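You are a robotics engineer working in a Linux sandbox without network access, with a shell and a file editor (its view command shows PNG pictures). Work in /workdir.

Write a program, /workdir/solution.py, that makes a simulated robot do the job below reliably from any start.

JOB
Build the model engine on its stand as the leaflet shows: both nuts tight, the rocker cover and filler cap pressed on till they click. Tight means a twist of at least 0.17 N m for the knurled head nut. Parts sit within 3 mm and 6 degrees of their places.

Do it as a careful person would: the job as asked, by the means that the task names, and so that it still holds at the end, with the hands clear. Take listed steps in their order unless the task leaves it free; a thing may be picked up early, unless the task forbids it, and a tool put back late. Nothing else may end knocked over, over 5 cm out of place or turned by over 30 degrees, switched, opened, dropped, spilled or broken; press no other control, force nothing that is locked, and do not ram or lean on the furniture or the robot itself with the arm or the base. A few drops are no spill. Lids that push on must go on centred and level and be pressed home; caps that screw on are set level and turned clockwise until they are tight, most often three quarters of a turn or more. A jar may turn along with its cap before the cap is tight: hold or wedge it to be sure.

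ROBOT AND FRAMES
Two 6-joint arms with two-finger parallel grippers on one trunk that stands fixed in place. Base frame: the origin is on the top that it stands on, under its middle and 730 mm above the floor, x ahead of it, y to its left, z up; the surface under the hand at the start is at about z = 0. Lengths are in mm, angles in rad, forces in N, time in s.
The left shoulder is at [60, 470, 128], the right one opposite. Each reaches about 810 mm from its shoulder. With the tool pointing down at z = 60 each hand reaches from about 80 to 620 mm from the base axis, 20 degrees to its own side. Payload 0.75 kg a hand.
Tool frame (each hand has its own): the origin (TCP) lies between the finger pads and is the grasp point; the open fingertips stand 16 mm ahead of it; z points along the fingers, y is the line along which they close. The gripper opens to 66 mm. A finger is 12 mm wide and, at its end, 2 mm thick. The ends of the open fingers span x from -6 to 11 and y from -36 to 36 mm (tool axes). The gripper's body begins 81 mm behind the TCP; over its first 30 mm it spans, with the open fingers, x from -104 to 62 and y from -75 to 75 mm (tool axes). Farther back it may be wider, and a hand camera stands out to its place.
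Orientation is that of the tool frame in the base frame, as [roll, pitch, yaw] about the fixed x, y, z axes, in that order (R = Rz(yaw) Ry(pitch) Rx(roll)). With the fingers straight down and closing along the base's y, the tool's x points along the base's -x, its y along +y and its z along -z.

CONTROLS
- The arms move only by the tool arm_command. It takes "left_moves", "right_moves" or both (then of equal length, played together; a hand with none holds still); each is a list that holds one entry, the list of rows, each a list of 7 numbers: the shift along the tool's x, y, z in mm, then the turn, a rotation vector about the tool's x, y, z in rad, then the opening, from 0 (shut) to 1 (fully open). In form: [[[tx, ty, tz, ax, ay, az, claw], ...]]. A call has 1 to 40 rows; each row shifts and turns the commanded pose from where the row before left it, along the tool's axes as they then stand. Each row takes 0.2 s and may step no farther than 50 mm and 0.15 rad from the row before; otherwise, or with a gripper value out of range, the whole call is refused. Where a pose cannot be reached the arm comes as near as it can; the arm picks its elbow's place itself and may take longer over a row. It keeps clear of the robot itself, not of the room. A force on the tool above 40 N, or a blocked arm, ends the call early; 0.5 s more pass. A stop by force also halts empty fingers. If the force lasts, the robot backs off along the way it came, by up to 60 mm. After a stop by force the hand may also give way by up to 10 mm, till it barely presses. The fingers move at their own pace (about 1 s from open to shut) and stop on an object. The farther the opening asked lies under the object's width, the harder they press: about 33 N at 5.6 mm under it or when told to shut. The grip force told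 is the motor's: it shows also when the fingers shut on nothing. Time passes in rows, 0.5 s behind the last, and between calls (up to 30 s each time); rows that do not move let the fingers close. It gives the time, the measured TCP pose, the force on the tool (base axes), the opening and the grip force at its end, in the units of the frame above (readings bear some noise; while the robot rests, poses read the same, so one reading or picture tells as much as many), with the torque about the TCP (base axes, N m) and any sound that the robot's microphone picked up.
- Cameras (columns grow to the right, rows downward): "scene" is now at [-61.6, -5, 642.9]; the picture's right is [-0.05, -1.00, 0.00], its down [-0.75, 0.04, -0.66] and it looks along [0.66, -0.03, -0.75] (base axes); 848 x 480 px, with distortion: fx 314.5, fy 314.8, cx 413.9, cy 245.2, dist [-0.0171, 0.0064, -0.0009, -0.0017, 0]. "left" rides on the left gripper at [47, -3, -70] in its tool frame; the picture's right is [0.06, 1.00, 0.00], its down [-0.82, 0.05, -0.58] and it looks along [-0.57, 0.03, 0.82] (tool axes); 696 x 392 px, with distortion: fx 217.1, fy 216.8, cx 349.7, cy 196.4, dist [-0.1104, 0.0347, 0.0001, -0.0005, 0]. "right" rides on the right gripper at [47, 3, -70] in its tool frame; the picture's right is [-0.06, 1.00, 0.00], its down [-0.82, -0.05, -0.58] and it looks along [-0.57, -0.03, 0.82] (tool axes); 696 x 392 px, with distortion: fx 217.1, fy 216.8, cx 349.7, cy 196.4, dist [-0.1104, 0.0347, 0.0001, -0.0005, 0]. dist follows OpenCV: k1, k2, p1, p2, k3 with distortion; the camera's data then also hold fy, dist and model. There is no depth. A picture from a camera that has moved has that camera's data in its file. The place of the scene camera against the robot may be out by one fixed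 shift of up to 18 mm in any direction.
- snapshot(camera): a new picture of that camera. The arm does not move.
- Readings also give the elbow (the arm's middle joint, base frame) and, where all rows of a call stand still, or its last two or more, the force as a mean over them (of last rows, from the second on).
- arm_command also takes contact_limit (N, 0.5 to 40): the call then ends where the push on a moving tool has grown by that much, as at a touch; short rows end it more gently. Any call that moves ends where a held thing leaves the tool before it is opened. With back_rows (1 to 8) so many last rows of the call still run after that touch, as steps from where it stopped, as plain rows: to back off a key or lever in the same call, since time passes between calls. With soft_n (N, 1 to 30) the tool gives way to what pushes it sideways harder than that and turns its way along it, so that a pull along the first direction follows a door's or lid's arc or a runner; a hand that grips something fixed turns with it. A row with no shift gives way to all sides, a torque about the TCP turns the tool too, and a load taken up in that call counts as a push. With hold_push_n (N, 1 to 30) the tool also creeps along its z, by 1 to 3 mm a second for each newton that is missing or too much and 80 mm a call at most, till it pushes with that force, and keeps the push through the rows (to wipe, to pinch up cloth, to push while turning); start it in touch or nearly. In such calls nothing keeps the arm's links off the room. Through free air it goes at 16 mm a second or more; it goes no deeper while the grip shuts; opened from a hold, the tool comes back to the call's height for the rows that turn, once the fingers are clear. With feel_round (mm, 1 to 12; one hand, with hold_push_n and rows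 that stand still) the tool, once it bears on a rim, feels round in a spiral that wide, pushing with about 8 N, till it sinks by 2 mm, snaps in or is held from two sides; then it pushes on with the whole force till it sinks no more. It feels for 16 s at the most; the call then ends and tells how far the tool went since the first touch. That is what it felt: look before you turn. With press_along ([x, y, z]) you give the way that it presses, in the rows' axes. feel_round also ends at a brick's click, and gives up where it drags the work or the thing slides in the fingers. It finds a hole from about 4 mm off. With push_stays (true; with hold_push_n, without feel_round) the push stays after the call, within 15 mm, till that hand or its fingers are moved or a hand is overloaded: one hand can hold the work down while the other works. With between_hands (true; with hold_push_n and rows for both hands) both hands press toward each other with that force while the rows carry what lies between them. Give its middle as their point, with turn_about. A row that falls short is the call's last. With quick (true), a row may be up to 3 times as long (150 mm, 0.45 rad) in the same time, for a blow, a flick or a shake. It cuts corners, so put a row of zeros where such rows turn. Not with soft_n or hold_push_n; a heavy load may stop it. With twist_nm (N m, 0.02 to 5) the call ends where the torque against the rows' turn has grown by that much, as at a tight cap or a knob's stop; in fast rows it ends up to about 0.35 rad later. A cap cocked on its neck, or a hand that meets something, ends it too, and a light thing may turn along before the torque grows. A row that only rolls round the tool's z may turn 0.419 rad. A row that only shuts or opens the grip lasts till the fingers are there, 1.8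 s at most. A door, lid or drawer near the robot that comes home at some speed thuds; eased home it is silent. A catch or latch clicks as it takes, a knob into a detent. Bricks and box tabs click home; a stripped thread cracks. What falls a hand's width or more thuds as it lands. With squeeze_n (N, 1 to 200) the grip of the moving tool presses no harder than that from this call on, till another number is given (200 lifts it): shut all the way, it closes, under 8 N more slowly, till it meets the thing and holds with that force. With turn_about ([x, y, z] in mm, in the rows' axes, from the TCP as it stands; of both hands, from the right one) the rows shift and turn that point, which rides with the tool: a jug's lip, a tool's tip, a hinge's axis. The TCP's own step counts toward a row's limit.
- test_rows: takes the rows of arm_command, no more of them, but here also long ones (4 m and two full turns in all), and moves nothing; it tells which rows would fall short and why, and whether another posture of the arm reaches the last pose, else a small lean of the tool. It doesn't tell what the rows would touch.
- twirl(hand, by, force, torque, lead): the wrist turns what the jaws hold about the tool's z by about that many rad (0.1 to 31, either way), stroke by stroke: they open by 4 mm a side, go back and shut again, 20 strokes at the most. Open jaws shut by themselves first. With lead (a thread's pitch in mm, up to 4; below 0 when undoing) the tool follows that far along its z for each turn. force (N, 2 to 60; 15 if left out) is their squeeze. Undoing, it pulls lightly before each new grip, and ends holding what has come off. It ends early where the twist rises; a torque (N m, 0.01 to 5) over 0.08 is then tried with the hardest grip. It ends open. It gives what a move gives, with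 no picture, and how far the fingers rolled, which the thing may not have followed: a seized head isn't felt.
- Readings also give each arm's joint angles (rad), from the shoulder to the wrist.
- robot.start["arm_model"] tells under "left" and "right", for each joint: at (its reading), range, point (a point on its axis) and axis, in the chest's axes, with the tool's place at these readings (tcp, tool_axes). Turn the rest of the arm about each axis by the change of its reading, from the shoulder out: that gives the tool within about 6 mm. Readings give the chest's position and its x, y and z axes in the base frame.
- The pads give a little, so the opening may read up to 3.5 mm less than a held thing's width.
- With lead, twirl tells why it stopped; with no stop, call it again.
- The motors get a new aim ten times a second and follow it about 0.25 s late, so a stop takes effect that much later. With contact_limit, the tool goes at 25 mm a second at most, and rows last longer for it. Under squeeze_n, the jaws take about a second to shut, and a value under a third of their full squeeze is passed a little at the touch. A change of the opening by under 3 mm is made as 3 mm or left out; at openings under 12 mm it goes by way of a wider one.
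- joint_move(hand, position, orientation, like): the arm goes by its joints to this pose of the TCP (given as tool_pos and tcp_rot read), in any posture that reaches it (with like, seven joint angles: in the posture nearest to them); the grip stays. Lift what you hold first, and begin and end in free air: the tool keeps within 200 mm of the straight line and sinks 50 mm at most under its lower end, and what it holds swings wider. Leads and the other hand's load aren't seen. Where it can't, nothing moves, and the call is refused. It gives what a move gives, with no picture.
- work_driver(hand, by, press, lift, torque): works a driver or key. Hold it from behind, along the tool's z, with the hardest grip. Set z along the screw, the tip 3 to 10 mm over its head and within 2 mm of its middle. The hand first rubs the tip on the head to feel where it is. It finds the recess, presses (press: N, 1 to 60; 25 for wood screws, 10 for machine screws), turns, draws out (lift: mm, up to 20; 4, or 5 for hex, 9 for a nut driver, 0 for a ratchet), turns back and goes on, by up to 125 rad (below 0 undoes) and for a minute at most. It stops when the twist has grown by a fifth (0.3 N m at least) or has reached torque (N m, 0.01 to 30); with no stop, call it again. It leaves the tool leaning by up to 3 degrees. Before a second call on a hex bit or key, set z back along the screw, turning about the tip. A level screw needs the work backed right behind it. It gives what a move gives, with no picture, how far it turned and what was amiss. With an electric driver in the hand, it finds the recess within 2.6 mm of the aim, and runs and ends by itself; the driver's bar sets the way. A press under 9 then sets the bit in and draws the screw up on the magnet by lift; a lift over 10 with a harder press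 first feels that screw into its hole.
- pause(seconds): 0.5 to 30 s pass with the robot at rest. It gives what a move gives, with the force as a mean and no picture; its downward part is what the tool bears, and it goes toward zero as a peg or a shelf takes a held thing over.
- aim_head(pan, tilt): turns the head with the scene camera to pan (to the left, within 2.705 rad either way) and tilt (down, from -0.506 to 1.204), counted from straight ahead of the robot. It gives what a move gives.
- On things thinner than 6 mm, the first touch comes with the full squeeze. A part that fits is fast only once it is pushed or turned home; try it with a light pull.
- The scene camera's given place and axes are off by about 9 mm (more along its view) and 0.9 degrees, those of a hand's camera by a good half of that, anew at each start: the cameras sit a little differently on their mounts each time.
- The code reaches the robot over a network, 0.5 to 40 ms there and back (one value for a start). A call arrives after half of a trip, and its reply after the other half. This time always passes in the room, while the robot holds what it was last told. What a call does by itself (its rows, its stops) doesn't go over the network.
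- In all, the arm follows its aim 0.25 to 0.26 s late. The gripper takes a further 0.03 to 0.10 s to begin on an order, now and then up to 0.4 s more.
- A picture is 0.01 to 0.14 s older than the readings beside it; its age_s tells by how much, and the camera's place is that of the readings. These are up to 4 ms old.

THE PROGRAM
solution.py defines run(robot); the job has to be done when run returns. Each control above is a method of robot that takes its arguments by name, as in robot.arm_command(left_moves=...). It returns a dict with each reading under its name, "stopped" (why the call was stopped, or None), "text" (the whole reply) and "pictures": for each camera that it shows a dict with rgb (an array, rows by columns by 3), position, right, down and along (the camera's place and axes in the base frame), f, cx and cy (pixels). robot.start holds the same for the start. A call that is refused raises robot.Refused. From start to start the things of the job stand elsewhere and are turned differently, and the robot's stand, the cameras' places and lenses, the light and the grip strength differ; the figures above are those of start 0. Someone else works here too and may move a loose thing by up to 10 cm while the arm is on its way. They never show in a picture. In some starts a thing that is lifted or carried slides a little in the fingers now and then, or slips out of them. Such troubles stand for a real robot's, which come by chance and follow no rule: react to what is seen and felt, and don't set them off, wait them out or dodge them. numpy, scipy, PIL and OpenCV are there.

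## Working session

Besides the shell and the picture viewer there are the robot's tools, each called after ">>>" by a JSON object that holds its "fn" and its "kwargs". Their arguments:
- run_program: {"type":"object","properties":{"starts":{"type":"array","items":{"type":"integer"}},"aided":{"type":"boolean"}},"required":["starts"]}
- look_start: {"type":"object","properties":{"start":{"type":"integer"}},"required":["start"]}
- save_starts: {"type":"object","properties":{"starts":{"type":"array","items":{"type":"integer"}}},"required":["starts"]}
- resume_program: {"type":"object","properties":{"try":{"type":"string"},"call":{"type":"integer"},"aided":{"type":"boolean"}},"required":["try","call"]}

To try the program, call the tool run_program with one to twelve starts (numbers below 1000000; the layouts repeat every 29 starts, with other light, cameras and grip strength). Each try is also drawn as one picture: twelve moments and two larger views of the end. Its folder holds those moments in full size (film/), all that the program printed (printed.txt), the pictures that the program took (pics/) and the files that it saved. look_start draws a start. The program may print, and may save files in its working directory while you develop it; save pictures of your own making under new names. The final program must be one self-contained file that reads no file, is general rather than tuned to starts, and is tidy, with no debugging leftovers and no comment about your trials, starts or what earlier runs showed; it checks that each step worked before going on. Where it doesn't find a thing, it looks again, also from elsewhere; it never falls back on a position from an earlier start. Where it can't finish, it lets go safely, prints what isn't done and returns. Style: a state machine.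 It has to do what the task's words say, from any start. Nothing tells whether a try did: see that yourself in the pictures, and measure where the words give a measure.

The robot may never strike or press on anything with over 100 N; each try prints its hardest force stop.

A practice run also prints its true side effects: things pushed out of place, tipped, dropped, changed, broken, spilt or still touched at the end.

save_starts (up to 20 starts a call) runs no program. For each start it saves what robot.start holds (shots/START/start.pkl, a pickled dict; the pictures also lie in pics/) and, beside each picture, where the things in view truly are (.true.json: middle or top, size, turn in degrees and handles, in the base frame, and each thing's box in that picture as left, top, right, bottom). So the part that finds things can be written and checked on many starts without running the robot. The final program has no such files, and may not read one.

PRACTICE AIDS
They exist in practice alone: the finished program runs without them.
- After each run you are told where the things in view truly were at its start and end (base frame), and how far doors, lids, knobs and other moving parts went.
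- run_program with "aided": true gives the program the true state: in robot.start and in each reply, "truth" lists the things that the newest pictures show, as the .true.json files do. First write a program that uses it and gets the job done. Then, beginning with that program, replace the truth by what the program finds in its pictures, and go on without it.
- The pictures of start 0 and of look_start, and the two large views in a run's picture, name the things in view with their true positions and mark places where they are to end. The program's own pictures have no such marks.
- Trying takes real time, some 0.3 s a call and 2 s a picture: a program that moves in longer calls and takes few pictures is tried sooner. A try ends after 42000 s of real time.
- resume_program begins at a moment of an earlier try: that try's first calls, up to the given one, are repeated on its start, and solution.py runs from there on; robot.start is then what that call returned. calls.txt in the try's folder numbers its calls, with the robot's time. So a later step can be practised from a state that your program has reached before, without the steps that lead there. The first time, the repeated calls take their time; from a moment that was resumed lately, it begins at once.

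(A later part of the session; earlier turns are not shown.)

```bash
cd /workdir && OMP_NUM_THREADS=1 timeout 500 python3 dev/t_plan.py 26 | tail -20; python3 dev/build.py final /tmp/b.py; wc -l /tmp/b.py; cat dev/stub.sh; cat solution.py | head -30
```

```text
26
lines 2844 unused [] long []
2844 /tmp/b.py
#!/bin/bash
# stub.sh [RUN CALL] ; env STOP='expr using job,name'
{ echo "import sys; sys.path[:0]=['/workdir/dev']"; echo "import harness,x_job"
[ -n "$STOP" ] && echo "x_job.STOP[0]=lambda job,name: $STOP"
if [ -n "$1" ]; then echo "def run(robot): harness.main(robot,x_job.body,resume=('$1',$2))"; else echo "def run(robot): harness.main(robot,x_job.body)"; fi; } > /workdir/solution.py
import sys; sys.path[:0]=['/workdir/dev']
import harness,x_job
def run(robot): harness.main(robot,x_job.body)
```

```bash
cd /workdir && diff -ru src_050 src | grep -v "^Only" | head -400
```

```text
diff -ru src_050/h_world.py src/h_world.py
--- src_050/h_world.py	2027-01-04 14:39:09.295560068 +0000
+++ src/h_world.py	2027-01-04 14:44:53.756127145 +0000
@@ -37,8 +37,10 @@
         return apply(self.world, self.kind.height / 2 * Z)
 
     @property
-    def level(self):
-        """The axes in which it has leeway: level ones while it rests on the table."""
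+    def pivot(self):
+        """The axes in which it has leeway: those of the fingertips that hold it, or level ones on the table."""
+        if self.held:
+            return inverse(self.local) @ pose(12 * Z)
         return pose(self.kind.height / 2 * Z, self.world[:3, :3].T) if self.parent is GROUND else np.eye(4)
 
     @property
@@ -72,7 +74,7 @@
     def match(self, part, leeway=None):
         """Fits a part where it is believed to be, with more leeway if it may have moved."""
         relative, slope = part.seen_from(self.camera)
-        loose = adjoint(part.level) * (0 if leeway is None else leeway)
+        loose = adjoint(part.pivot) * (0 if leeway is None else leeway)
         doubt = slope @ part.belief.cover @ slope.T + loose @ loose.T
         return best_fit(self.picture, part.shape, relative, doubt, self.others(part))
 
@@ -89,7 +91,7 @@
         fit, moved = self.match(part), False
         if leeway is not None and fit.count >= Fit.FEWEST and (fit.share < 0.7 or fit.surprise > 4):
             loose = self.match(part, leeway)
-            better = loose.share > (0.93 if fit.surprise > 4.5 else 1.15) * fit.share
+            better = loose.share > (0.93 if fit.surprise > 4.5 else 1.35 if part.held else 1.15) * fit.share
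             telling = loose.count >= max(0.5 * fit.count, min(40, fit.outline.facing / 4))
             if better and telling and not self.vouched_for(part):
                 fit, moved = loose, True
@@ -99,7 +101,7 @@
             return False
         belief = self.world.belief
         if moved:
-            part.loosen(leeway, part.level)
+            part.loosen(leeway, part.pivot)
         if fit.surprise > 4.5:
             belief.cover[part.slots, part.slots] += np.outer(fit.shift, fit.shift) / 4
             self.camera.loosen(spread(0.05, 0.03))
diff -ru src_050/j_plan.py src/j_plan.py
--- src_050/j_plan.py	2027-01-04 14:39:09.295587448 +0000
+++ src/j_plan.py	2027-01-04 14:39:09.315923272 +0000
@@ -162,7 +162,8 @@
     for lean in np.multiply(leans, DEG):
         depth = (kind.pinch - kind.lowest - 5 * abs(np.sin(lean))) / np.cos(lean) if abs(lean) < 31 * DEG else 5.0
         tool = pose(kind.pinch * Z, DOWN @ rot(lean * Y)) @ pose((-2.5, 0, depth - TIP))
-        grasps.append(Grasp(tool, 3 * abs(lean)))
+        seen_end_on = kind.height > 50 and 15 * DEG < lean < 45 * DEG
+        grasps.append(Grasp(tool, 3 * abs(lean) + 2 * seen_end_on))
     return grasps
 
 
diff -ru src_050/l_handling.py src/l_handling.py
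--- src_050/l_handling.py	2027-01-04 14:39:09.296067958 +0000
+++ src/l_handling.py	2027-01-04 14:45:00.953157463 +0000
@@ -3,7 +3,7 @@
 # Handling one part
 # ----------------------------------------------------------------------------
 
-SLID = spread(3, 6)
+SLID = spread((3.5, 0.4, 3), (1.5, 8, 1.5))
 HARDEST = 33.0  # N: more than any push fit takes
 TIGHT, TIGHT_ENOUGH = 0.25, 0.21  # N m: the 0.17 that are asked for, with margins for the reading
 
@@ -18,7 +18,7 @@
     def __init__(self, world, move, seat):
         self.world, self.move, self.arm, self.part, self.kind = world, move, move.arm, move.part, move.part.kind
         self.host, self.spot = world.named(self.kind.host or 'stand'), pose(seat)
-        self.pinch, self.idle_twists = np.eye(4), [0.07]
+        self.idle_twists = [0.07]
 
     @property
     def seat(self):
@@ -70,11 +70,11 @@
             part.found = False
             raise Setback(f'the fingers did not close on the {kind.name}')
         part.hand_to(arm.tool)
-        self.pinch, arm.heard = inverse(part.local) @ pose(12 * Z), ''
-        part.loosen(spread((0.7, 1.5, 0.5), (1, 1, 1.5)), self.pinch)
+        arm.heard = ''
+        part.loosen(spread((0.7, 1.5, 0.5), (1, 1, 1.5)), part.pivot)
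         part.oversize.loosen(0.5)
-        part.pin(arm.tool, ideal, spread((50, 0.2, 50), (1, 90, 0.4)), self.pinch)
-        self.world.look(arm, (part, spread(2, 4)))
+        part.pin(arm.tool, ideal, spread((50, 0.2, 50), (1, 90, 0.4)), part.pivot)
+        self.world.look(arm, (part, 0.7 * SLID))
         if kind is not STAND:
             self.rise(35)
             self.watch()
@@ -83,7 +83,7 @@
         """Sees whether the part is still in the hand, and how it sits there."""
         if self.arm.width < self.kind.width - 7:
             raise Setback(f'the {self.kind.name} slipped out of the fingers')
-        self.part.loosen(spread((0.2, 0.03, 0.2), (0.1, 0.5, 0.05)), self.pinch)
+        self.part.loosen(spread((0.2, 0.03, 0.2), (0.1, 0.5, 0.05)), self.part.pivot)
         return self.world.look(self.arm, (self.part, SLID), *others)
 
     def sink(self, point, height, target, most=0, stride=12):
@@ -139,7 +139,7 @@
         settled = pose(NIL, rot(swing(axis, unit(axis * (1, 1, 0)) if lying else Z))) @ part.world
         settled[:3, 3] = *part.world[:2, 3], goal[2, 3] if lying else min(goal[2, 3], BOARD_TOP)
         part.put(GROUND, settled, spread(0.4, 0.3))
-        part.loosen(NUDGED, part.level)
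+        part.loosen(NUDGED, part.pivot)
         self.rise(45)
         part.found = self.world.look(arm, (part, 2 * ROLLED)).shows(part)
 
@@ -150,14 +150,12 @@
     def drag(self):
         """Slides the stand along the board, as it is too heavy to lift."""
         arm, stand, force = self.arm, self.part, 3
-        for _ in range(10):
-            goal = self.move.goal @ inverse(stand.local)
-            way = (goal - arm.tool.world)[:3, 3] * (1, 1, 0)
-            if length(way) < 6 or force > 15:
-                break
-            arm.push(blend(arm.tool.world, goal, min(20 / length(way), 1)), force * unit(way), TIP * Z)
-            print(f'      drag F{force}', way, (goal - arm.tool.world)[:3, 3], arm.force)  # DEBUG
-            force += 3 * (length((goal - arm.tool.world)[:2, 3]) > length(way) - 4)
+        goal = self.move.goal @ inverse(stand.local)
+        heading = unit((goal - arm.tool.world)[:3, 3] * (1, 1, 0))
+        while (left := (goal - arm.tool.world)[:3, 3] @ heading) > 9 and force <= 15:
+            arm.push(blend(arm.tool.world, goal, min(20 / left, 1)), force * heading, TIP * Z)
+            print(f'      drag F{force} {left:.0f}', (goal - arm.tool.world)[:3, 3], arm.force)  # DEBUG
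+            force += 1.5 * ((goal - arm.tool.world)[:3, 3] @ heading > left - 4)
         self.release(GROUND, WIDEST)
         stand.loosen(spread((4, 4, 1), (0.7, 0.7, 2)))
         self.rise(60)
@@ -197,8 +195,12 @@
             arm.go(self.over_seat(depth + 22))
         arm.go(self.over_seat(depth + 12), 10, 1)
         self.watch_seat()
-        if self.kind.spans_studs:
-            world.look(None, (self.part, None))
+        self.watch_from_afar()
+
+    def watch_from_afar(self):
+        """The scene camera sees from the side how a large part hangs in the fingers."""
+        if self.kind.ways != ROUND and self.host is self.world.stand:
+            self.world.look(None, (self.part, SLID))
 
     def align(self, offset):
         """Holds the part just over its seat, so far off to the side."""
@@ -297,6 +299,7 @@
             self.jolted()
             self.learn_from_rim()
             self.back_out()
+            self.watch_from_afar()
             if not self.sees_seat():
                 self.carry()
         raise Setback(f'the {self.kind.name} would not go onto its seat')
```

>>> {"fn": "run_program", "kwargs": {"starts": [318,347,321,350,311,324,322,306,310,301,326,303], "aided": true}}

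```text
start 318: the program ran to its end; ended at 2509 s after 1222 calls; force stops 0; side effects: none; picture: runs/051_start318/film.png
truly, at the start (base frame, mm): engine display stand middle [266.0, -49.0, 70.0], turned 56.0 degrees; model engine block middle [462.0, 157.0, 30.0], turned -89.0 degrees; model piston middle [281.0, 311.0, 21.0], turned -34.0 degrees; model piston middle [379.0, 349.0, 12.0], turned 155.0 degrees; model piston middle [229.0, 344.0, 10.0], turned -171.0 degrees; model piston middle [267.0, 137.0, 21.0], turned 104.0 degrees; model head gasket middle [377.0, 155.0, 19.0], turned -89.0 degrees; model cylinder head middle [456.0, -260.0, 28.0], turned -89.0 degrees; model air cleaner middle [488.0, -399.0, 18.0], turned 178.0 degrees; model exhaust stack middle [300.0, -286.0, 39.0], turned 177.0 degrees; model radiator core middle [434.0, 275.0, 54.0], turned -89.0 degrees; model oil filter middle [234.0, 182.0, 26.0], turned 9.0 degrees; knurled head nut middle [301.0, -406.0, 16.0], turned 41.0 degrees; knurled head nut middle [352.0, -361.0, 16.0], turned -129.0 degrees; model rocker cover middle [355.0, -238.0, 21.0], turned -89.0 degrees; model filler cap middle [394.0, -429.0, 16.0], turned -24.0 degrees
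truly, at the end (base frame, mm): engine display stand middle [266.0, -49.0, 70.0], turned 55.0 degrees; model engine block middle [271.0, -42.0, 74.0], turned 55.0 degrees; model piston middle [278.0, -32.0, 75.0], turned -80.0 degrees; model piston middle [264.0, -52.0, 75.0], turned 107.0 degrees; model piston middle [250.0, -73.0, 82.0], turned 38.0 degrees; model piston middle [292.0, -11.0, 82.0], turned 70.0 degrees; model head gasket middle [270.0, -42.0, 96.0], turned -125.0 degrees; model cylinder head middle [401.0, -95.0, 23.0], turned 71.0 degrees; model air cleaner middle [488.0, -399.0, 18.0], turned 178.0 degrees; model exhaust stack middle [300.0, -286.0, 39.0], turned 177.0 degrees; model radiator core middle [216.0, -122.0, 70.0], turned -125.0 degrees; model oil filter middle [275.0, -109.0, 42.0], turned 85.0 degrees; knurled head nut middle [301.0, -406.0, 16.0], turned 41.0 degrees; knurled head nut middle [352.0, -361.0, 16.0], turned -129.0 degrees; model rocker cover middle [355.0, -237.0, 21.0], turned -89.0 degrees; model filler cap middle [394.0, -429.0, 16.0], turned -24.0 degrees
LEFT ['head', 'nut', 'nut', 'rocker cover', 'filler cap', 'exhaust stack', 'air cleaner'] no head was found

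start 347: the program ran to its end; ended at 1019 s after 837 calls; force stops 0; side effects: none; picture: runs/051_start347/film.png
truly, at the start (base frame, mm): engine display stand middle [266.0, -49.0, 70.0], turned 56.0 degrees; model engine block middle [462.0, 157.0, 30.0], turned -89.0 degrees; model piston middle [281.0, 311.0, 21.0], turned -34.0 degrees; model piston middle [379.0, 349.0, 12.0], turned 155.0 degrees; model piston middle [229.0, 344.0, 10.0], turned -171.0 degrees; model piston middle [267.0, 137.0, 21.0], turned 104.0 degrees; model head gasket middle [377.0, 155.0, 19.0], turned -89.0 degrees; model cylinder head middle [456.0, -260.0, 28.0], turned -89.0 degrees; model air cleaner middle [488.0, -399.0, 18.0], turned 178.0 degrees; model exhaust stack middle [300.0, -286.0, 39.0], turned 177.0 degrees; model radiator core middle [434.0, 275.0, 54.0], turned -89.0 degrees; model oil filter middle [234.0, 182.0, 26.0], turned 9.0 degrees; knurled head nut middle [301.0, -406.0, 16.0], turned 41.0 degrees; knurled head nut middle [352.0, -361.0, 16.0], turned -129.0 degrees; model rocker cover middle [355.0, -238.0, 21.0], turned -89.0 degrees; model filler cap middle [394.0, -429.0, 16.0], turned -24.0 degrees
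truly, at the end (base frame, mm): engine display stand middle [268.0, -52.0, 70.0], turned 53.0 degrees; model engine block middle [274.0, -45.0, 74.0], turned 53.0 degrees; model piston middle [281.0, -35.0, 75.0], turned -142.0 degrees; model piston middle [266.0, -55.0, 76.0], turned 88.0 degrees; model piston middle [251.0, -75.0, 82.0], turned 37.0 degrees; model piston middle [296.0, -15.0, 82.0], turned 68.0 degrees; model head gasket middle [273.0, -46.0, 96.0], turned -127.0 degrees; model cylinder head middle [270.0, -42.0, 116.0], turned 53.0 degrees; model air cleaner middle [238.0, -18.0, 134.0], turned -71.0 degrees; model exhaust stack middle [320.0, -45.0, 143.0], turned -147.0 degrees; model radiator core middle [215.0, -123.0, 70.0], turned -127.0 degrees; model oil filter middle [276.0, -112.0, 42.0], turned 75.0 degrees; knurled head nut middle [239.0, -90.0, 124.0], turned 82.0 degrees; knurled head nut middle [306.0, -1.0, 124.0], turned -85.0 degrees; model rocker cover middle [273.0, -45.0, 129.0], turned -127.0 degrees; model filler cap middle [273.0, -45.0, 141.0], turned 32.0 degrees
LEFT []

start 321: the program ran to its end; ended at 1281 s after 1250 calls; force stops 0; side effects: none; picture: runs/051_start321/film.png
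truly, at the start (base frame, mm): engine display stand middle [261.0, -163.0, 69.0], turned -6.0 degrees; model engine block middle [477.0, 165.0, 30.0], turned -90.0 degrees; model piston middle [207.0, 18.0, 21.0], turned 165.0 degrees; model piston middle [232.0, -45.0, 21.0], turned -72.0 degrees; model piston middle [223.0, 285.0, 21.0], turned -176.0 degrees; model piston middle [271.0, 306.0, 21.0], turned 178.0 degrees; model head gasket middle [392.0, 165.0, 19.0], turned -90.0 degrees; model cylinder head middle [461.0, -252.0, 28.0], turned -90.0 degrees; model air cleaner middle [295.0, -361.0, 18.0], turned 63.0 degrees; model exhaust stack middle [387.0, -274.0, 39.0], turned 19.0 degrees; model radiator core middle [452.0, 283.0, 54.0], turned -90.0 degrees; model oil filter middle [264.0, 108.0, 26.0], turned 72.0 degrees; knurled head nut middle [396.0, -458.0, 7.0], turned -106.0 degrees; knurled head nut middle [336.0, -281.0, 16.0], turned 149.0 degrees; model rocker cover middle [210.0, -301.0, 21.0], turned -17.0 degrees; model filler cap middle [470.0, -378.0, 16.0], turned 121.0 degrees
truly, at the end (base frame, mm): engine display stand middle [242.0, -130.0, 69.0], turned -32.0 degrees; model engine block middle [248.0, -135.0, 73.0], turned -32.0 degrees; model head gasket middle [248.0, -134.0, 95.0], turned 148.0 degrees; model cylinder head middle [249.0, -131.0, 115.0], turned -32.0 degrees; model air cleaner middle [270.0, -97.0, 133.0], turned 106.0 degrees; model exhaust stack middle [250.0, -182.0, 142.0], turned 59.0 degrees; model radiator core middle [166.0, -83.0, 67.0], turned -32.0 degrees; model oil filter middle [184.0, -143.0, 40.0], turned 88.0 degrees; knurled head nut middle [296.0, -164.0, 124.0], turned 158.0 degrees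; knurled head nut middle [200.0, -105.0, 122.0], turned -162.0 degrees; model rocker cover middle [247.0, -134.0, 128.0], turned 148.0 degrees; model filler cap middle [247.0, -134.0, 140.0], turned 134.0 degrees; yellow resin bottle middle [677.0, -477.0, 63.0], turned -98.0 degrees; silicone tub middle [647.0, 443.0, 50.0], turned -76.0 degrees; teal resin bottle middle [647.0, -572.0, 63.0], turned -118.0 degrees; engine project board middle [362.0, -47.0, 12.0], turned -90.0 degrees
LEFT []

start 350: the program ran to its end; ended at 1139 s after 1233 calls; force stops 0; side effects: none; picture: runs/051_start350/film.png
truly, at the start (base frame, mm): engine display stand middle [261.0, -163.0, 69.0], turned -6.0 degrees; model engine block middle [477.0, 165.0, 30.0], turned -90.0 degrees; model piston middle [207.0, 18.0, 21.0], turned 165.0 degrees; model piston middle [232.0, -45.0, 21.0], turned -72.0 degrees; model piston middle [223.0, 285.0, 21.0], turned -176.0 degrees; model piston middle [271.0, 306.0, 21.0], turned 178.0 degrees; model head gasket middle [392.0, 165.0, 19.0], turned -90.0 degrees; model cylinder head middle [461.0, -252.0, 28.0], turned -90.0 degrees; model air cleaner middle [295.0, -361.0, 18.0], turned 63.0 degrees; model exhaust stack middle [387.0, -274.0, 39.0], turned 19.0 degrees; model radiator core middle [452.0, 283.0, 54.0], turned -90.0 degrees; model oil filter middle [264.0, 108.0, 26.0], turned 72.0 degrees; knurled head nut middle [396.0, -458.0, 7.0], turned -106.0 degrees; knurled head nut middle [336.0, -281.0, 16.0], turned 149.0 degrees; model rocker cover middle [210.0, -301.0, 21.0], turned -17.0 degrees; model filler cap middle [470.0, -378.0, 16.0], turned 121.0 degrees
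truly, at the end (base frame, mm): engine display stand middle [233.0, -128.0, 68.0], turned -26.0 degrees; model engine block middle [240.0, -132.0, 73.0], turned -25.0 degrees; model head gasket middle [240.0, -132.0, 95.0], turned 155.0 degrees; model cylinder head middle [241.0, -129.0, 115.0], turned -26.0 degrees; model air cleaner middle [257.0, -93.0, 133.0], turned 112.0 degrees; model exhaust stack middle [247.0, -179.0, 142.0], turned 67.0 degrees; model radiator core middle [153.0, -90.0, 67.0], turned -25.0 degrees; model oil filter middle [176.0, -147.0, 39.0], turned 91.0 degrees; knurled head nut middle [290.0, -156.0, 124.0], turned 179.0 degrees; knurled head nut middle [189.0, -108.0, 122.0], turned -166.0 degrees; model rocker cover middle [239.0, -132.0, 128.0], turned 155.0 degrees; model filler cap middle [238.0, -132.0, 140.0], turned -150.0 degrees; silicone tub middle [647.0, 443.0, 50.0], turned -76.0 degrees; yellow resin bottle middle [677.0, -477.0, 63.0], turned -98.0 degrees; teal resin bottle middle [647.0, -572.0, 63.0], turned -118.0 degrees; engine project board middle [362.0, -47.0, 12.0], turned -90.0 degrees
LEFT []

start 311: the program ran to its end; ended at 1044 s after 868 calls; force stops 0; side effects: none; picture: runs/051_start311/film.png
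truly, at the start (base frame, mm): engine display stand middle [362.0, -35.0, 70.0], turned 53.0 degrees; model engine block middle [477.0, 165.0, 30.0], turned -90.0 degrees; model piston middle [295.0, 194.0, 21.0], turned 15.0 degrees; model piston middle [330.0, 316.0, 21.0], turned -111.0 degrees; model piston middle [242.0, 214.0, 21.0], turned -127.0 degrees; model piston middle [317.0, 238.0, 21.0], turned 104.0 degrees; model head gasket middle [392.0, 165.0, 19.0], turned -90.0 degrees; model cylinder head middle [461.0, -252.0, 28.0], turned -90.0 degrees; model air cleaner middle [508.0, -354.0, 18.0], turned 170.0 degrees; model exhaust stack middle [282.0, -368.0, 39.0], turned -84.0 degrees; model radiator core middle [452.0, 283.0, 54.0], turned -90.0 degrees; model oil filter middle [203.0, 2.0, 26.0], turned 72.0 degrees; knurled head nut middle [222.0, -366.0, 16.0], turned 96.0 degrees; knurled head nut middle [343.0, -404.0, 16.0], turned 133.0 degrees; model rocker cover middle [475.0, -440.0, 19.0], turned -92.0 degrees; model filler cap middle [382.0, -318.0, 16.0], turned -62.0 degrees
truly, at the end (base frame, mm): engine display stand middle [311.0, -20.0, 70.0], turned 54.0 degrees; model engine block middle [316.0, -14.0, 74.0], turned 54.0 degrees; model head gasket middle [315.0, -14.0, 96.0], turned -126.0 degrees; model cylinder head middle [313.0, -11.0, 116.0], turned 54.0 degrees; model air cleaner middle [280.0, 12.0, 134.0], turned -107.0 degrees; model exhaust stack middle [363.0, -13.0, 143.0], turned -47.0 degrees; model radiator core middle [258.0, -92.0, 70.0], turned -126.0 degrees; model oil filter middle [319.0, -80.0, 42.0], turned -70.0 degrees; knurled head nut middle [282.0, -59.0, 124.0], turned 138.0 degrees; knurled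 head nut middle [349.0, 31.0, 124.0], turned -171.0 degrees; model rocker cover middle [316.0, -14.0, 129.0], turned 54.0 degrees; model filler cap middle [316.0, -14.0, 141.0], turned -5.0 degrees; yellow resin bottle middle [677.0, -477.0, 63.0], turned -98.0 degrees; silicone tub middle [647.0, 443.0, 50.0], turned -76.0 degrees; teal resin bottle middle [647.0, -572.0, 63.0], turned -118.0 degrees; engine project board middle [362.0, -47.0, 12.0], turned -90.0 degrees
LEFT []

start 324: the program ran to its end; ended at 1110 s after 1103 calls; force stops 0; side effects: none; picture: runs/051_start324/film.png
truly, at the start (base frame, mm): engine display stand middle [259.0, -91.0, 69.0], turned -170.0 degrees; model engine block middle [433.0, -74.0, 30.0], turned 77.0 degrees; model piston middle [517.0, 294.0, 21.0], turned -101.0 degrees; model piston middle [374.0, 61.0, 21.0], turned -173.0 degrees; model piston middle [235.0, 20.0, 21.0], turned -78.0 degrees; model piston middle [243.0, 217.0, 21.0], turned 91.0 degrees; model head gasket middle [392.0, 165.0, 19.0], turned -90.0 degrees; model cylinder head middle [461.0, -252.0, 28.0], turned -90.0 degrees; model air cleaner middle [265.0, -386.0, 18.0], turned -114.0 degrees; model exhaust stack middle [382.0, -416.0, 39.0], turned -176.0 degrees; model radiator core middle [452.0, 283.0, 54.0], turned -90.0 degrees; model oil filter middle [302.0, 279.0, 26.0], turned 116.0 degrees; knurled head nut middle [247.0, 140.0, 16.0], turned -87.0 degrees; knurled head nut middle [517.0, -371.0, 16.0], turned 173.0 degrees; model rocker cover middle [269.0, -221.0, 21.0], turned 137.0 degrees; model filler cap middle [223.0, -332.0, 16.0], turned 22.0 degrees
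truly, at the end (base frame, mm): engine display stand middle [247.0, -76.0, 68.0], turned 176.0 degrees; model engine block middle [240.0, -76.0, 73.0], turned -3.0 degrees; model head gasket middle [238.0, -76.0, 95.0], turned 176.0 degrees; model cylinder head middle [238.0, -80.0, 115.0], turned 176.0 degrees; model air cleaner middle [235.0, -120.0, 132.0], turned -34.0 degrees; model exhaust stack middle [212.0, -37.0, 141.0], turned -105.0 degrees; model radiator core middle [336.0, -83.0, 70.0], turned -4.0 degrees; model oil filter middle [295.0, -38.0, 42.0], turned 83.0 degrees; knurled head nut middle [294.0, -80.0, 123.0], turned -97.0 degrees; knurled head nut middle [183.0, -72.0, 122.0], turned 141.0 degrees; model rocker cover middle [238.0, -76.0, 128.0], turned -4.0 degrees; model filler cap middle [238.0, -76.0, 139.0], turned -13.0 degrees; silicone tub middle [647.0, 443.0, 50.0], turned -76.0 degrees; yellow resin bottle middle [677.0, -477.0, 63.0], turned -98.0 degrees; engine project board middle [362.0, -47.0, 12.0], turned -90.0 degrees; teal resin bottle middle [647.0, -572.0, 63.0], turned -118.0 degrees
LEFT []

start 322: the program ran to its end; ended at 995 s after 834 calls; force stops 0; side effects: none; picture: runs/051_start322/film.png
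truly, at the start (base frame, mm): engine display stand middle [369.0, 9.0, 70.0], turned -172.0 degrees; model engine block middle [469.0, 160.0, 30.0], turned -90.0 degrees; model piston middle [245.0, 139.0, 21.0], turned 84.0 degrees; model piston middle [267.0, 264.0, 21.0], turned 144.0 degrees; model piston middle [509.0, 283.0, 21.0], turned -93.0 degrees; model piston middle [424.0, 352.0, 12.0], turned 82.0 degrees; model head gasket middle [384.0, 160.0, 19.0], turned -90.0 degrees; model cylinder head middle [454.0, -257.0, 28.0], turned -90.0 degrees; model air cleaner middle [271.0, -395.0, 18.0], turned -105.0 degrees; model exhaust stack middle [257.0, -315.0, 39.0], turned 117.0 degrees; model radiator core middle [444.0, 278.0, 54.0], turned -90.0 degrees; model oil filter middle [379.0, 352.0, 17.0], turned 121.0 degrees; knurled head nut middle [432.0, -418.0, 16.0], turned 9.0 degrees; knurled head nut middle [374.0, -169.0, 16.0], turned -173.0 degrees; model rocker cover middle [201.0, -320.0, 21.0], turned 103.0 degrees; model filler cap middle [211.0, -40.0, 16.0], turned -85.0 degrees
truly, at the end (base frame, mm): engine display stand middle [352.0, -37.0, 70.0], turned 171.0 degrees; model engine block middle [344.0, -36.0, 74.0], turned 171.0 degrees; model piston middle [307.0, -30.0, 82.0], turned 136.0 degrees; model piston middle [332.0, -34.0, 75.0], turned 152.0 degrees; model piston middle [381.0, -42.0, 82.0], turned -103.0 degrees; model piston middle [356.0, -38.0, 75.0], turned 62.0 degrees; model head gasket middle [345.0, -35.0, 96.0], turned -9.0 degrees; model cylinder head middle [343.0, -40.0, 116.0], turned 171.0 degrees; model air cleaner middle [336.0, -79.0, 134.0], turned -40.0 degrees; model exhaust stack middle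 [322.0, 7.0, 143.0], turned 153.0 degrees; model radiator core middle [440.0, -51.0, 70.0], turned -10.0 degrees; model oil filter middle [402.0, -3.0, 42.0], turned 40.0 degrees; knurled head nut middle [289.0, -26.0, 124.0], turned 67.0 degrees; knurled head nut middle [399.0, -45.0, 124.0], turned 149.0 degrees; model rocker cover middle [343.0, -36.0, 129.0], turned -9.0 degrees; model filler cap middle [343.0, -36.0, 141.0], turned 131.0 degrees
LEFT []

start 306: the program ran to its end; ended at 1123 s after 953 calls; force stops 0; side effects: none; picture: runs/051_start306/film.png
truly, at the start (base frame, mm): engine display stand middle [404.0, -28.0, 70.0], turned -84.0 degrees; model engine block middle [477.0, 165.0, 30.0], turned -90.0 degrees; model piston middle [175.0, 49.0, 10.0], turned -93.0 degrees; model piston middle [473.0, 317.0, 21.0], turned 147.0 degrees; model piston middle [371.0, 325.0, 21.0], turned -106.0 degrees; model piston middle [249.0, 328.0, 21.0], turned -39.0 degrees; model head gasket middle [392.0, 165.0, 19.0], turned -90.0 degrees; model cylinder head middle [461.0, -252.0, 28.0], turned -90.0 degrees; model air cleaner middle [428.0, -446.0, 14.0], turned -90.0 degrees; model exhaust stack middle [287.0, -419.0, 39.0], turned -27.0 degrees; model radiator core middle [452.0, 283.0, 54.0], turned -90.0 degrees; model oil filter middle [529.0, 345.0, 17.0], turned -101.0 degrees; knurled head nut middle [332.0, -176.0, 16.0], turned 115.0 degrees; knurled head nut middle [371.0, -220.0, 16.0], turned -38.0 degrees; model rocker cover middle [219.0, -320.0, 21.0], turned 118.0 degrees; model filler cap middle [248.0, -6.0, 16.0], turned -5.0 degrees
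truly, at the end (base frame, mm): engine display stand middle [356.0, -16.0, 70.0], turned -81.0 degrees; model engine block middle [358.0, -24.0, 74.0], turned -81.0 degrees; model head gasket middle [357.0, -24.0, 96.0], turned -81.0 degrees; model cylinder head middle [361.0, -24.0, 116.0], turned -81.0 degrees; model air cleaner middle [401.0, -17.0, 134.0], turned 25.0 degrees; model exhaust stack middle [324.0, -57.0, 143.0], turned 13.0 degrees; model radiator core middle [342.0, 72.0, 70.0], turned -81.0 degrees; model oil filter middle [308.0, 21.0, 42.0], turned -153.0 degrees; knurled head nut middle [349.0, 32.0, 124.0], turned 127.0 degrees; knurled head nut middle [366.0, -79.0, 124.0], turned -27.0 degrees; model rocker cover middle [357.0, -24.0, 129.0], turned 99.0 degrees; model filler cap middle [357.0, -24.0, 141.0], turned 19.0 degrees; engine project board middle [362.0, -46.0, 12.0], turned -90.0 degrees; yellow resin bottle middle [677.0, -477.0, 63.0], turned -98.0 degrees; silicone tub middle [647.0, 443.0, 50.0], turned -76.0 degrees; teal resin bottle middle [647.0, -572.0, 63.0], turned -118.0 degrees
LEFT []

start 310: the program ran to its end; ended at 1246 s after 1205 calls; force stops 0; side effects: none; picture: runs/051_start310/film.png
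truly, at the start (base frame, mm): engine display stand middle [379.0, -38.0, 70.0], turned 56.0 degrees; model engine block middle [477.0, 165.0, 30.0], turned -90.0 degrees; model piston middle [259.0, 175.0, 21.0], turned 180.0 degrees; model piston middle [539.0, 221.0, 12.0], turned -175.0 degrees; model piston middle [203.0, -25.0, 21.0], turned 168.0 degrees; model piston middle [266.0, 331.0, 21.0], turned 100.0 degrees; model head gasket middle [392.0, 165.0, 19.0], turned -90.0 degrees; model cylinder head middle [461.0, -252.0, 28.0], turned -90.0 degrees; model air cleaner middle [441.0, -407.0, 18.0], turned -77.0 degrees; model exhaust stack middle [171.0, -297.0, 9.0], turned -92.0 degrees; model radiator core middle [452.0, 283.0, 54.0], turned -90.0 degrees; model oil filter middle [416.0, 320.0, 26.0], turned 92.0 degrees; knurled head nut middle [366.0, -405.0, 16.0], turned 72.0 degrees; knurled head nut middle [353.0, -277.0, 16.0], turned 120.0 degrees; model rocker cover middle [291.0, -324.0, 21.0], turned -89.0 degrees; model filler cap middle [214.0, -62.0, 16.0], turned 36.0 degrees
truly, at the end (base frame, mm): engine display stand middle [340.0, -27.0, 70.0], turned 66.0 degrees; model engine block middle [343.0, -19.0, 74.0], turned 66.0 degrees; model head gasket middle [342.0, -20.0, 96.0], turned -114.0 degrees; model cylinder head middle [339.0, -18.0, 116.0], turned 66.0 degrees; model air cleaner middle [302.0, -2.0, 134.0], turned -100.0 degrees; model exhaust stack middle [389.0, -9.0, 143.0], turned -131.0 degrees; model radiator core middle [304.0, -109.0, 70.0], turned -114.0 degrees; model oil filter middle [360.0, -85.0, 42.0], turned 153.0 degrees; knurled head nut middle [365.0, 31.0, 124.0], turned 36.0 degrees; knurled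 head nut middle [320.0, -71.0, 124.0], turned 137.0 degrees; model rocker cover middle [342.0, -20.0, 129.0], turned -113.0 degrees; model filler cap middle [342.0, -20.0, 141.0], turned -78.0 degrees; silicone tub middle [647.0, 443.0, 50.0], turned -76.0 degrees; engine project board middle [362.0, -47.0, 12.0], turned -90.0 degrees; yellow resin bottle middle [677.0, -477.0, 63.0], turned -98.0 degrees; teal resin bottle middle [647.0, -572.0, 63.0], turned -118.0 degrees
LEFT [] the radiator would not go onto its seat

start 301: the program ran to its end; ended at 1146 s after 1014 calls; force stops 0; side effects: none; picture: runs/051_start301/film.png
truly, at the start (base frame, mm): engine display stand middle [390.0, -52.0, 70.0], turned -69.0 degrees; model engine block middle [477.0, 165.0, 30.0], turned -90.0 degrees; model piston middle [406.0, 353.0, 10.0], turned -9.0 degrees; model piston middle [323.0, 106.0, 21.0], turned -124.0 degrees; model piston middle [352.0, 277.0, 21.0], turned -47.0 degrees; model piston middle [217.0, 47.0, 21.0], turned 153.0 degrees; model head gasket middle [392.0, 165.0, 19.0], turned -90.0 degrees; model cylinder head middle [461.0, -252.0, 28.0], turned -90.0 degrees; model air cleaner middle [295.0, -397.0, 18.0], turned 28.0 degrees; model exhaust stack middle [315.0, -210.0, 39.0], turned -90.0 degrees; model radiator core middle [452.0, 283.0, 54.0], turned -90.0 degrees; model oil filter middle [217.0, 199.0, 26.0], turned 131.0 degrees; knurled head nut middle [204.0, -37.0, 16.0], turned -104.0 degrees; knurled head nut middle [269.0, -119.0, 16.0], turned -102.0 degrees; model rocker cover middle [410.0, -437.0, 19.0], turned -33.0 degrees; model filler cap middle [345.0, -298.0, 16.0], turned -35.0 degrees
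truly, at the end (base frame, mm): engine display stand middle [366.0, -69.0, 70.0], turned -66.0 degrees; model engine block middle [369.0, -77.0, 74.0], turned -66.0 degrees; model piston middle [354.0, -43.0, 82.0], turned 11.0 degrees; model piston middle [374.0, -88.0, 76.0], turned -113.0 degrees; model piston middle [364.0, -65.0, 75.0], turned -76.0 degrees; model piston middle [384.0, -111.0, 82.0], turned -166.0 degrees; model head gasket middle [368.0, -76.0, 96.0], turned -66.0 degrees; model cylinder head middle [372.0, -75.0, 116.0], turned -66.0 degrees; model air cleaner middle [410.0, -59.0, 134.0], turned 51.0 degrees; model exhaust stack middle [346.0, -117.0, 143.0], turned -68.0 degrees; model radiator core middle [331.0, 12.0, 70.0], turned -66.0 degrees; model oil filter middle [310.0, -46.0, 42.0], turned 64.0 degrees; knurled head nut middle [347.0, -25.0, 124.0], turned 2.0 degrees; knurled head nut middle [392.0, -128.0, 124.0], turned 129.0 degrees; model rocker cover middle [369.0, -77.0, 129.0], turned 113.0 degrees; model filler cap middle [369.0, -77.0, 141.0], turned -13.0 degrees
LEFT []

start 326: the program ran to its end; ended at 1079 s after 922 calls; force stops 0; side effects: none; picture: runs/051_start326/film.png
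truly, at the start (base frame, mm): engine display stand middle [376.0, -32.0, 70.0], turned -179.0 degrees; model engine block middle [471.0, 182.0, 30.0], turned 83.0 degrees; model piston middle [269.0, 78.0, 21.0], turned -140.0 degrees; model piston middle [229.0, 267.0, 21.0], turned 64.0 degrees; model piston middle [272.0, 287.0, 21.0], turned 75.0 degrees; model piston middle [510.0, 310.0, 21.0], turned 89.0 degrees; model head gasket middle [392.0, 165.0, 19.0], turned -90.0 degrees; model cylinder head middle [461.0, -252.0, 28.0], turned -90.0 degrees; model air cleaner middle [333.0, -349.0, 18.0], turned 169.0 degrees; model exhaust stack middle [269.0, -127.0, 39.0], turned 104.0 degrees; model radiator core middle [452.0, 283.0, 54.0], turned -90.0 degrees; model oil filter middle [176.0, 103.0, 10.0], turned -90.0 degrees; knurled head nut middle [299.0, -288.0, 16.0], turned -50.0 degrees; knurled head nut middle [304.0, -403.0, 16.0], turned -83.0 degrees; model rocker cover middle [360.0, -227.0, 21.0], turned -90.0 degrees; model filler cap middle [231.0, -71.0, 16.0], turned 108.0 degrees
truly, at the end (base frame, mm): engine display stand middle [358.0, -50.0, 70.0], turned 162.0 degrees; model engine block middle [351.0, -47.0, 74.0], turned -18.0 degrees; model piston middle [339.0, -43.0, 75.0], turned 172.0 degrees; model piston middle [315.0, -36.0, 82.0], turned 90.0 degrees; model piston middle [363.0, -51.0, 76.0], turned 38.0 degrees; model piston middle [386.0, -59.0, 82.0], turned 67.0 degrees; model head gasket middle [350.0, -47.0, 96.0], turned -18.0 degrees; model cylinder head middle [348.0, -52.0, 116.0], turned 162.0 degrees; model air cleaner middle [336.0, -90.0, 134.0], turned -135.0 degrees; model exhaust stack middle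 [335.0, -3.0, 143.0], turned 115.0 degrees; model radiator core middle [442.0, -78.0, 70.0], turned -18.0 degrees; model oil filter middle [413.0, -25.0, 42.0], turned -62.0 degrees; knurled head nut middle [403.0, -65.0, 124.0], turned -38.0 degrees; knurled head nut middle [297.0, -30.0, 124.0], turned -33.0 degrees; model rocker cover middle [349.0, -48.0, 129.0], turned 162.0 degrees; model filler cap middle [349.0, -48.0, 141.0], turned 150.0 degrees
LEFT []

start 303: the program ran to its end; ended at 1035 s after 1312 calls; force stops 0; side effects: none; picture: runs/051_start303/film.png
truly, at the start (base frame, mm): engine display stand middle [207.0, -33.0, 68.0], turned -168.0 degrees; model engine block middle [472.0, 165.0, 30.0], turned -91.0 degrees; model piston middle [222.0, 209.0, 21.0], turned 7.0 degrees; model piston middle [378.0, 1.0, 21.0], turned 76.0 degrees; model piston middle [238.0, 84.0, 21.0], turned 61.0 degrees; model piston middle [216.0, 271.0, 21.0], turned 18.0 degrees; model head gasket middle [387.0, 167.0, 19.0], turned -91.0 degrees; model cylinder head middle [446.0, -251.0, 28.0], turned -91.0 degrees; model air cleaner middle [499.0, -370.0, 18.0], turned -10.0 degrees; model exhaust stack middle [298.0, -344.0, 39.0], turned -35.0 degrees; model radiator core middle [450.0, 284.0, 54.0], turned -91.0 degrees; model oil filter middle [370.0, 70.0, 26.0], turned 15.0 degrees; knurled head nut middle [426.0, -406.0, 16.0], turned 161.0 degrees; knurled head nut middle [258.0, -389.0, 16.0], turned -164.0 degrees; model rocker cover middle [346.0, -224.0, 21.0], turned -91.0 degrees; model filler cap middle [292.0, -170.0, 16.0], turned 129.0 degrees
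truly, at the end (base frame, mm): engine display stand middle [205.0, -30.0, 68.0], turned -171.0 degrees; model engine block middle [198.0, -31.0, 72.0], turned 9.0 degrees; model piston middle [210.0, -29.0, 73.0], turned 78.0 degrees; model piston middle [161.0, -37.0, 79.0], turned -81.0 degrees; model piston middle [185.0, -33.0, 73.0], turned 87.0 degrees; model piston middle [235.0, -25.0, 82.0], turned 86.0 degrees; model head gasket middle [196.0, -31.0, 94.0], turned 9.0 degrees; model cylinder head middle [197.0, -36.0, 114.0], turned -171.0 degrees; model air cleaner middle [203.0, -75.0, 132.0], turned -2.0 degrees; model exhaust stack middle [161.0, 1.0, 140.0], turned 20.0 degrees; model radiator core middle [293.0, -15.0, 70.0], turned 9.0 degrees; model oil filter middle [242.0, 18.0, 41.0], turned 9.0 degrees; knurled head nut middle [141.0, -41.0, 121.0], turned -148.0 degrees; knurled head nut middle [251.0, -22.0, 123.0], turned -130.0 degrees; model rocker cover middle [196.0, -32.0, 127.0], turned -170.0 degrees; model filler cap middle [196.0, -32.0, 139.0], turned 171.0 degrees
LEFT []
```

```bash
cd /workdir; for d in runs/051_*; do echo $d; dev/brief.sh $(basename $d) | grep -E "SEARCH|RIM|!!|END|Given|Error|CRASH|POP|force" | cut -c1-330; done
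```

```text
runs/051_start301
++++++ SEARCH[27,t55]i+i+i+i+i+i+i+ii+i+i+
[488] head r0.9 [0,0] aaaa t3.1/0.2 t2.1/0.3 t-0.5/0.3 t-2.2/0.3 t-2.7/0.5 t-3.0/0.8 t-3.2/1.3 t-4.1/1.6 t-4.8/1.7 RIM-14.5 aa t5.9/0.2 t2.8/0.2 t-0.4/0.2 t-4.6/0.1 t-8.7/0.1 end 0.2 [0.2 -0.5] 0.1 |0.72
END 1014 1145.8 3396 59
runs/051_start303
++++++ SEARCH[27,t57]i+i+i+i+i+i+ii+i+i+i+
[543] gasket l0.7 [0,1] aaa t5.7/7.5 RIM-4.8 aa t3.6/0.0 t-3.8/0.3 t-10.0/1.2 t-15.2/1.9 |0.85
[1184] t stack r0.5 [0,2] aa end -1.9 [-4.9 0.5 -0.1] 0.2 RIM-11.4 a end 0.1 [0.4 0.7] 0.0 |0.49
[1272] cleaner r0.7 [0,1] aa RIM-0.2 aaa end -0.3 [-0.8 0.6] 0.0 |0.67 FINISH[1311,t1031]
END 1312 1034.8 3063 50
runs/051_start306
++++++ SEARCH[27,t54]i+i+i+i+i+i+i+i+i+i+
[423] gasket l1.6 [20,20] aa t3.9/3.2 t5.6/0.4 t4.6/0.6 t2.9/0.9 t0.3/6.5 t10.7/0.1 RIM0.2 a t0.3/0.7 t-5.2/0.2 t-12.4/0.2 |0.75[-0.4 -0.3 2.1 0. 0.2 -0. ]
[545] nut r1.7 [20,20] aaa RIM0.3 aa end 6.6 [-0.7 0.8] 0.0.,.,.,.,.,.,,., STOP[637] the torque grew by th, T0.21,0.23,0.25,0.27] |0.68[-0.2 -0.5 1.7 -0.1 0.1 0. ]
END 953 1123.1 3265 53
runs/051_start310
++++++ SEARCH[27,t52]i+i+i+i+i+i+i+i+i+iii+
[83] adiator l2.8 [40,40] aa end 0.2 [-3.3 -8.] 0.1 RIM-10.2 aa end 1.5 [4. 9.1] 6.6 RIM-8.7 a RIM-0.6 aa RIM-0.3 aa RIM-0.6 a RIM-0.3 aaaa RIM-0.2 aaaa RIM-0.5 aaaa RIM-0.6 a RIM-0.5  !!the radiator would not go onto its seat RECOVER[221,t273]a RIM-0.3 aa RIM-0.5 aaa RIM-0.4 a RIM-0.5 aa RIM-0.6 a RIM-0.2 aa end 0.9 [-1.1 -3.9]
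END 1205 1246.2 3470 66
runs/051_start311
++++++ SEARCH[27,t55]i+i+i+i+i+i+i+i+i+i+
[371] gasket l1.2 [10,10] aaa t5.6/2.1 RIM-4.8 aaaa t5.2/0.1 t-0.5/0.2 t-3.4/0.1 t-6.3/1.4 t-10.8/2.4 t-14.3/4.2 |0.84[0.1 0.2 2. -0. 0.1 0. ]
END 868 1043.7 2672 50
runs/051_start318
++++++ SEARCH[27,t56]i+i+i+i+i+ii+i+i+i+i+
[426] head r0.6 [0,0]  STOP[437] the held thing left t !!stopped in row 6 (right hand): the held thing left the tool;  RECOVER[437,t522] SEARCH[442,t527]+
[445] head r0.6 [0,0]  THUD !!stopped in row 9 (right hand): the held thing left the tool;  RECOVER[457,t546] SEARCH[462,t552]+
[465] head r0.6 [0,0]  STOP[482] the held thing left t !!stopped in row 5 (right hand): the held thing left the tool;  RECOVER[482,t574] SEARCH[487,t579]iiiiiiiiiiiiiiiiiiiiiiiiiiiiiiiiiiiiiiiiiiiii !!no head was found RECOVER[733,t1226] SEARCH[736,t1232]iiiiiiiiiiiiiiiiiiiiiiiiiiiiiiiiiiiiiiiiiiiii !!no head was found RECOVER[9
Given up (no head was found). Not done: head, nut, nut, rocker cover, filler cap, exhaust stack, air cleaner
END 1222 2509.1 3238 348
runs/051_start321
++++++ SEARCH[27,t56]i+i+i+i+i+i+i+i+ii+i+
[225]  filter r2.4 [20,20] aa RIM0.4 aa end 0.4 [0.2 0.] 0.1 |0.73
[279] block l2.9 [40,41] a t12.4/0.7 RIM2.3 aa t4.4/0.5 t1.6/0.4 t-4.9/0.4 t-7.8/0.2 end 0.8 [0.4 -0.5] 0.5 |0.92
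[600] gasket l2.4 [30,31] aa t0.2/0.4 t-0.3/0.1 t-0.5/1.4 t-2.4/2.0 t-4.0/3.6 t0.7/0.3 t-2.3/0.2 t-5.2/2.1 t-4.7/2.6 RIM-8.8 aaaa t5.5/0.3 t0.9/0.1 t-2.1/1.1 t-7.4/1.2 t-11.0/1.1 |0.86
[1178] t stack r0.5 [0,2]  SEARCH[1182,t1202]ii+
END 1250 1281.0 3701 62
runs/051_start322
++++++ SEARCH[27,t54]ii+i+ii+i+i+i+i+iii+i+i+
[336] gasket l1.7 [20,20] aa t3.3/9.1 RIM-7.2 aa t5.3/0.2 t-0.0/0.0 t-5.6/2.0 t-11.1/2.3 t-14.9/2.4 |0.87
END 834 995.3 2645 52
runs/051_start324
++++++ SEARCH[27,t56]i+i+i+i+i+i+i+ii+ii+ii+
[278] piston l1.2 [10,11] aaaaaa RIM1.0 a end 15.9 [-0. -0.7] 0.0 |0.97
[577] nut l1.8 [20,20]  SEARCH[582,t625]i+
END 1103 1109.7 2990 56
runs/051_start326
++++++ SEARCH[27,t54]i+i+i+i+i+ii+i+i+i+i+
[546] nut r1.2 [10,10] aaa RIM0.3 aaa end 7.4 [0.5 0.4] 0.2.,.,,.,.,.,.,.,,,, STOP[641] the torque grew by th, T0.21,0.21,0.26,0.31] |0.72
[818] ler cap r1.3 [10,10] aa RIM-0.1 a SNAP end -0.3 [0.2 0.2] 0.1 |0.85
END 922 1079.1 2974 57
runs/051_start347
++++++ SEARCH[27,t54]i+i+i+i+i+ii+i+i+i+i+
[710] ler cap r0.5 [0,0] aa RIM0.3 aaa SNAP end -1.2 [-0.3 -0.2] 0.0 |0.91
END 837 1019.2 2862 50
runs/051_start350
++++++ SEARCH[27,t56]i+i+i+i+i+i+i+ii+ii+i+
[136] adiator l1.1 [0,0]  SEARCH[141,t136]i+
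END 1233 1138.7 3552 63
```

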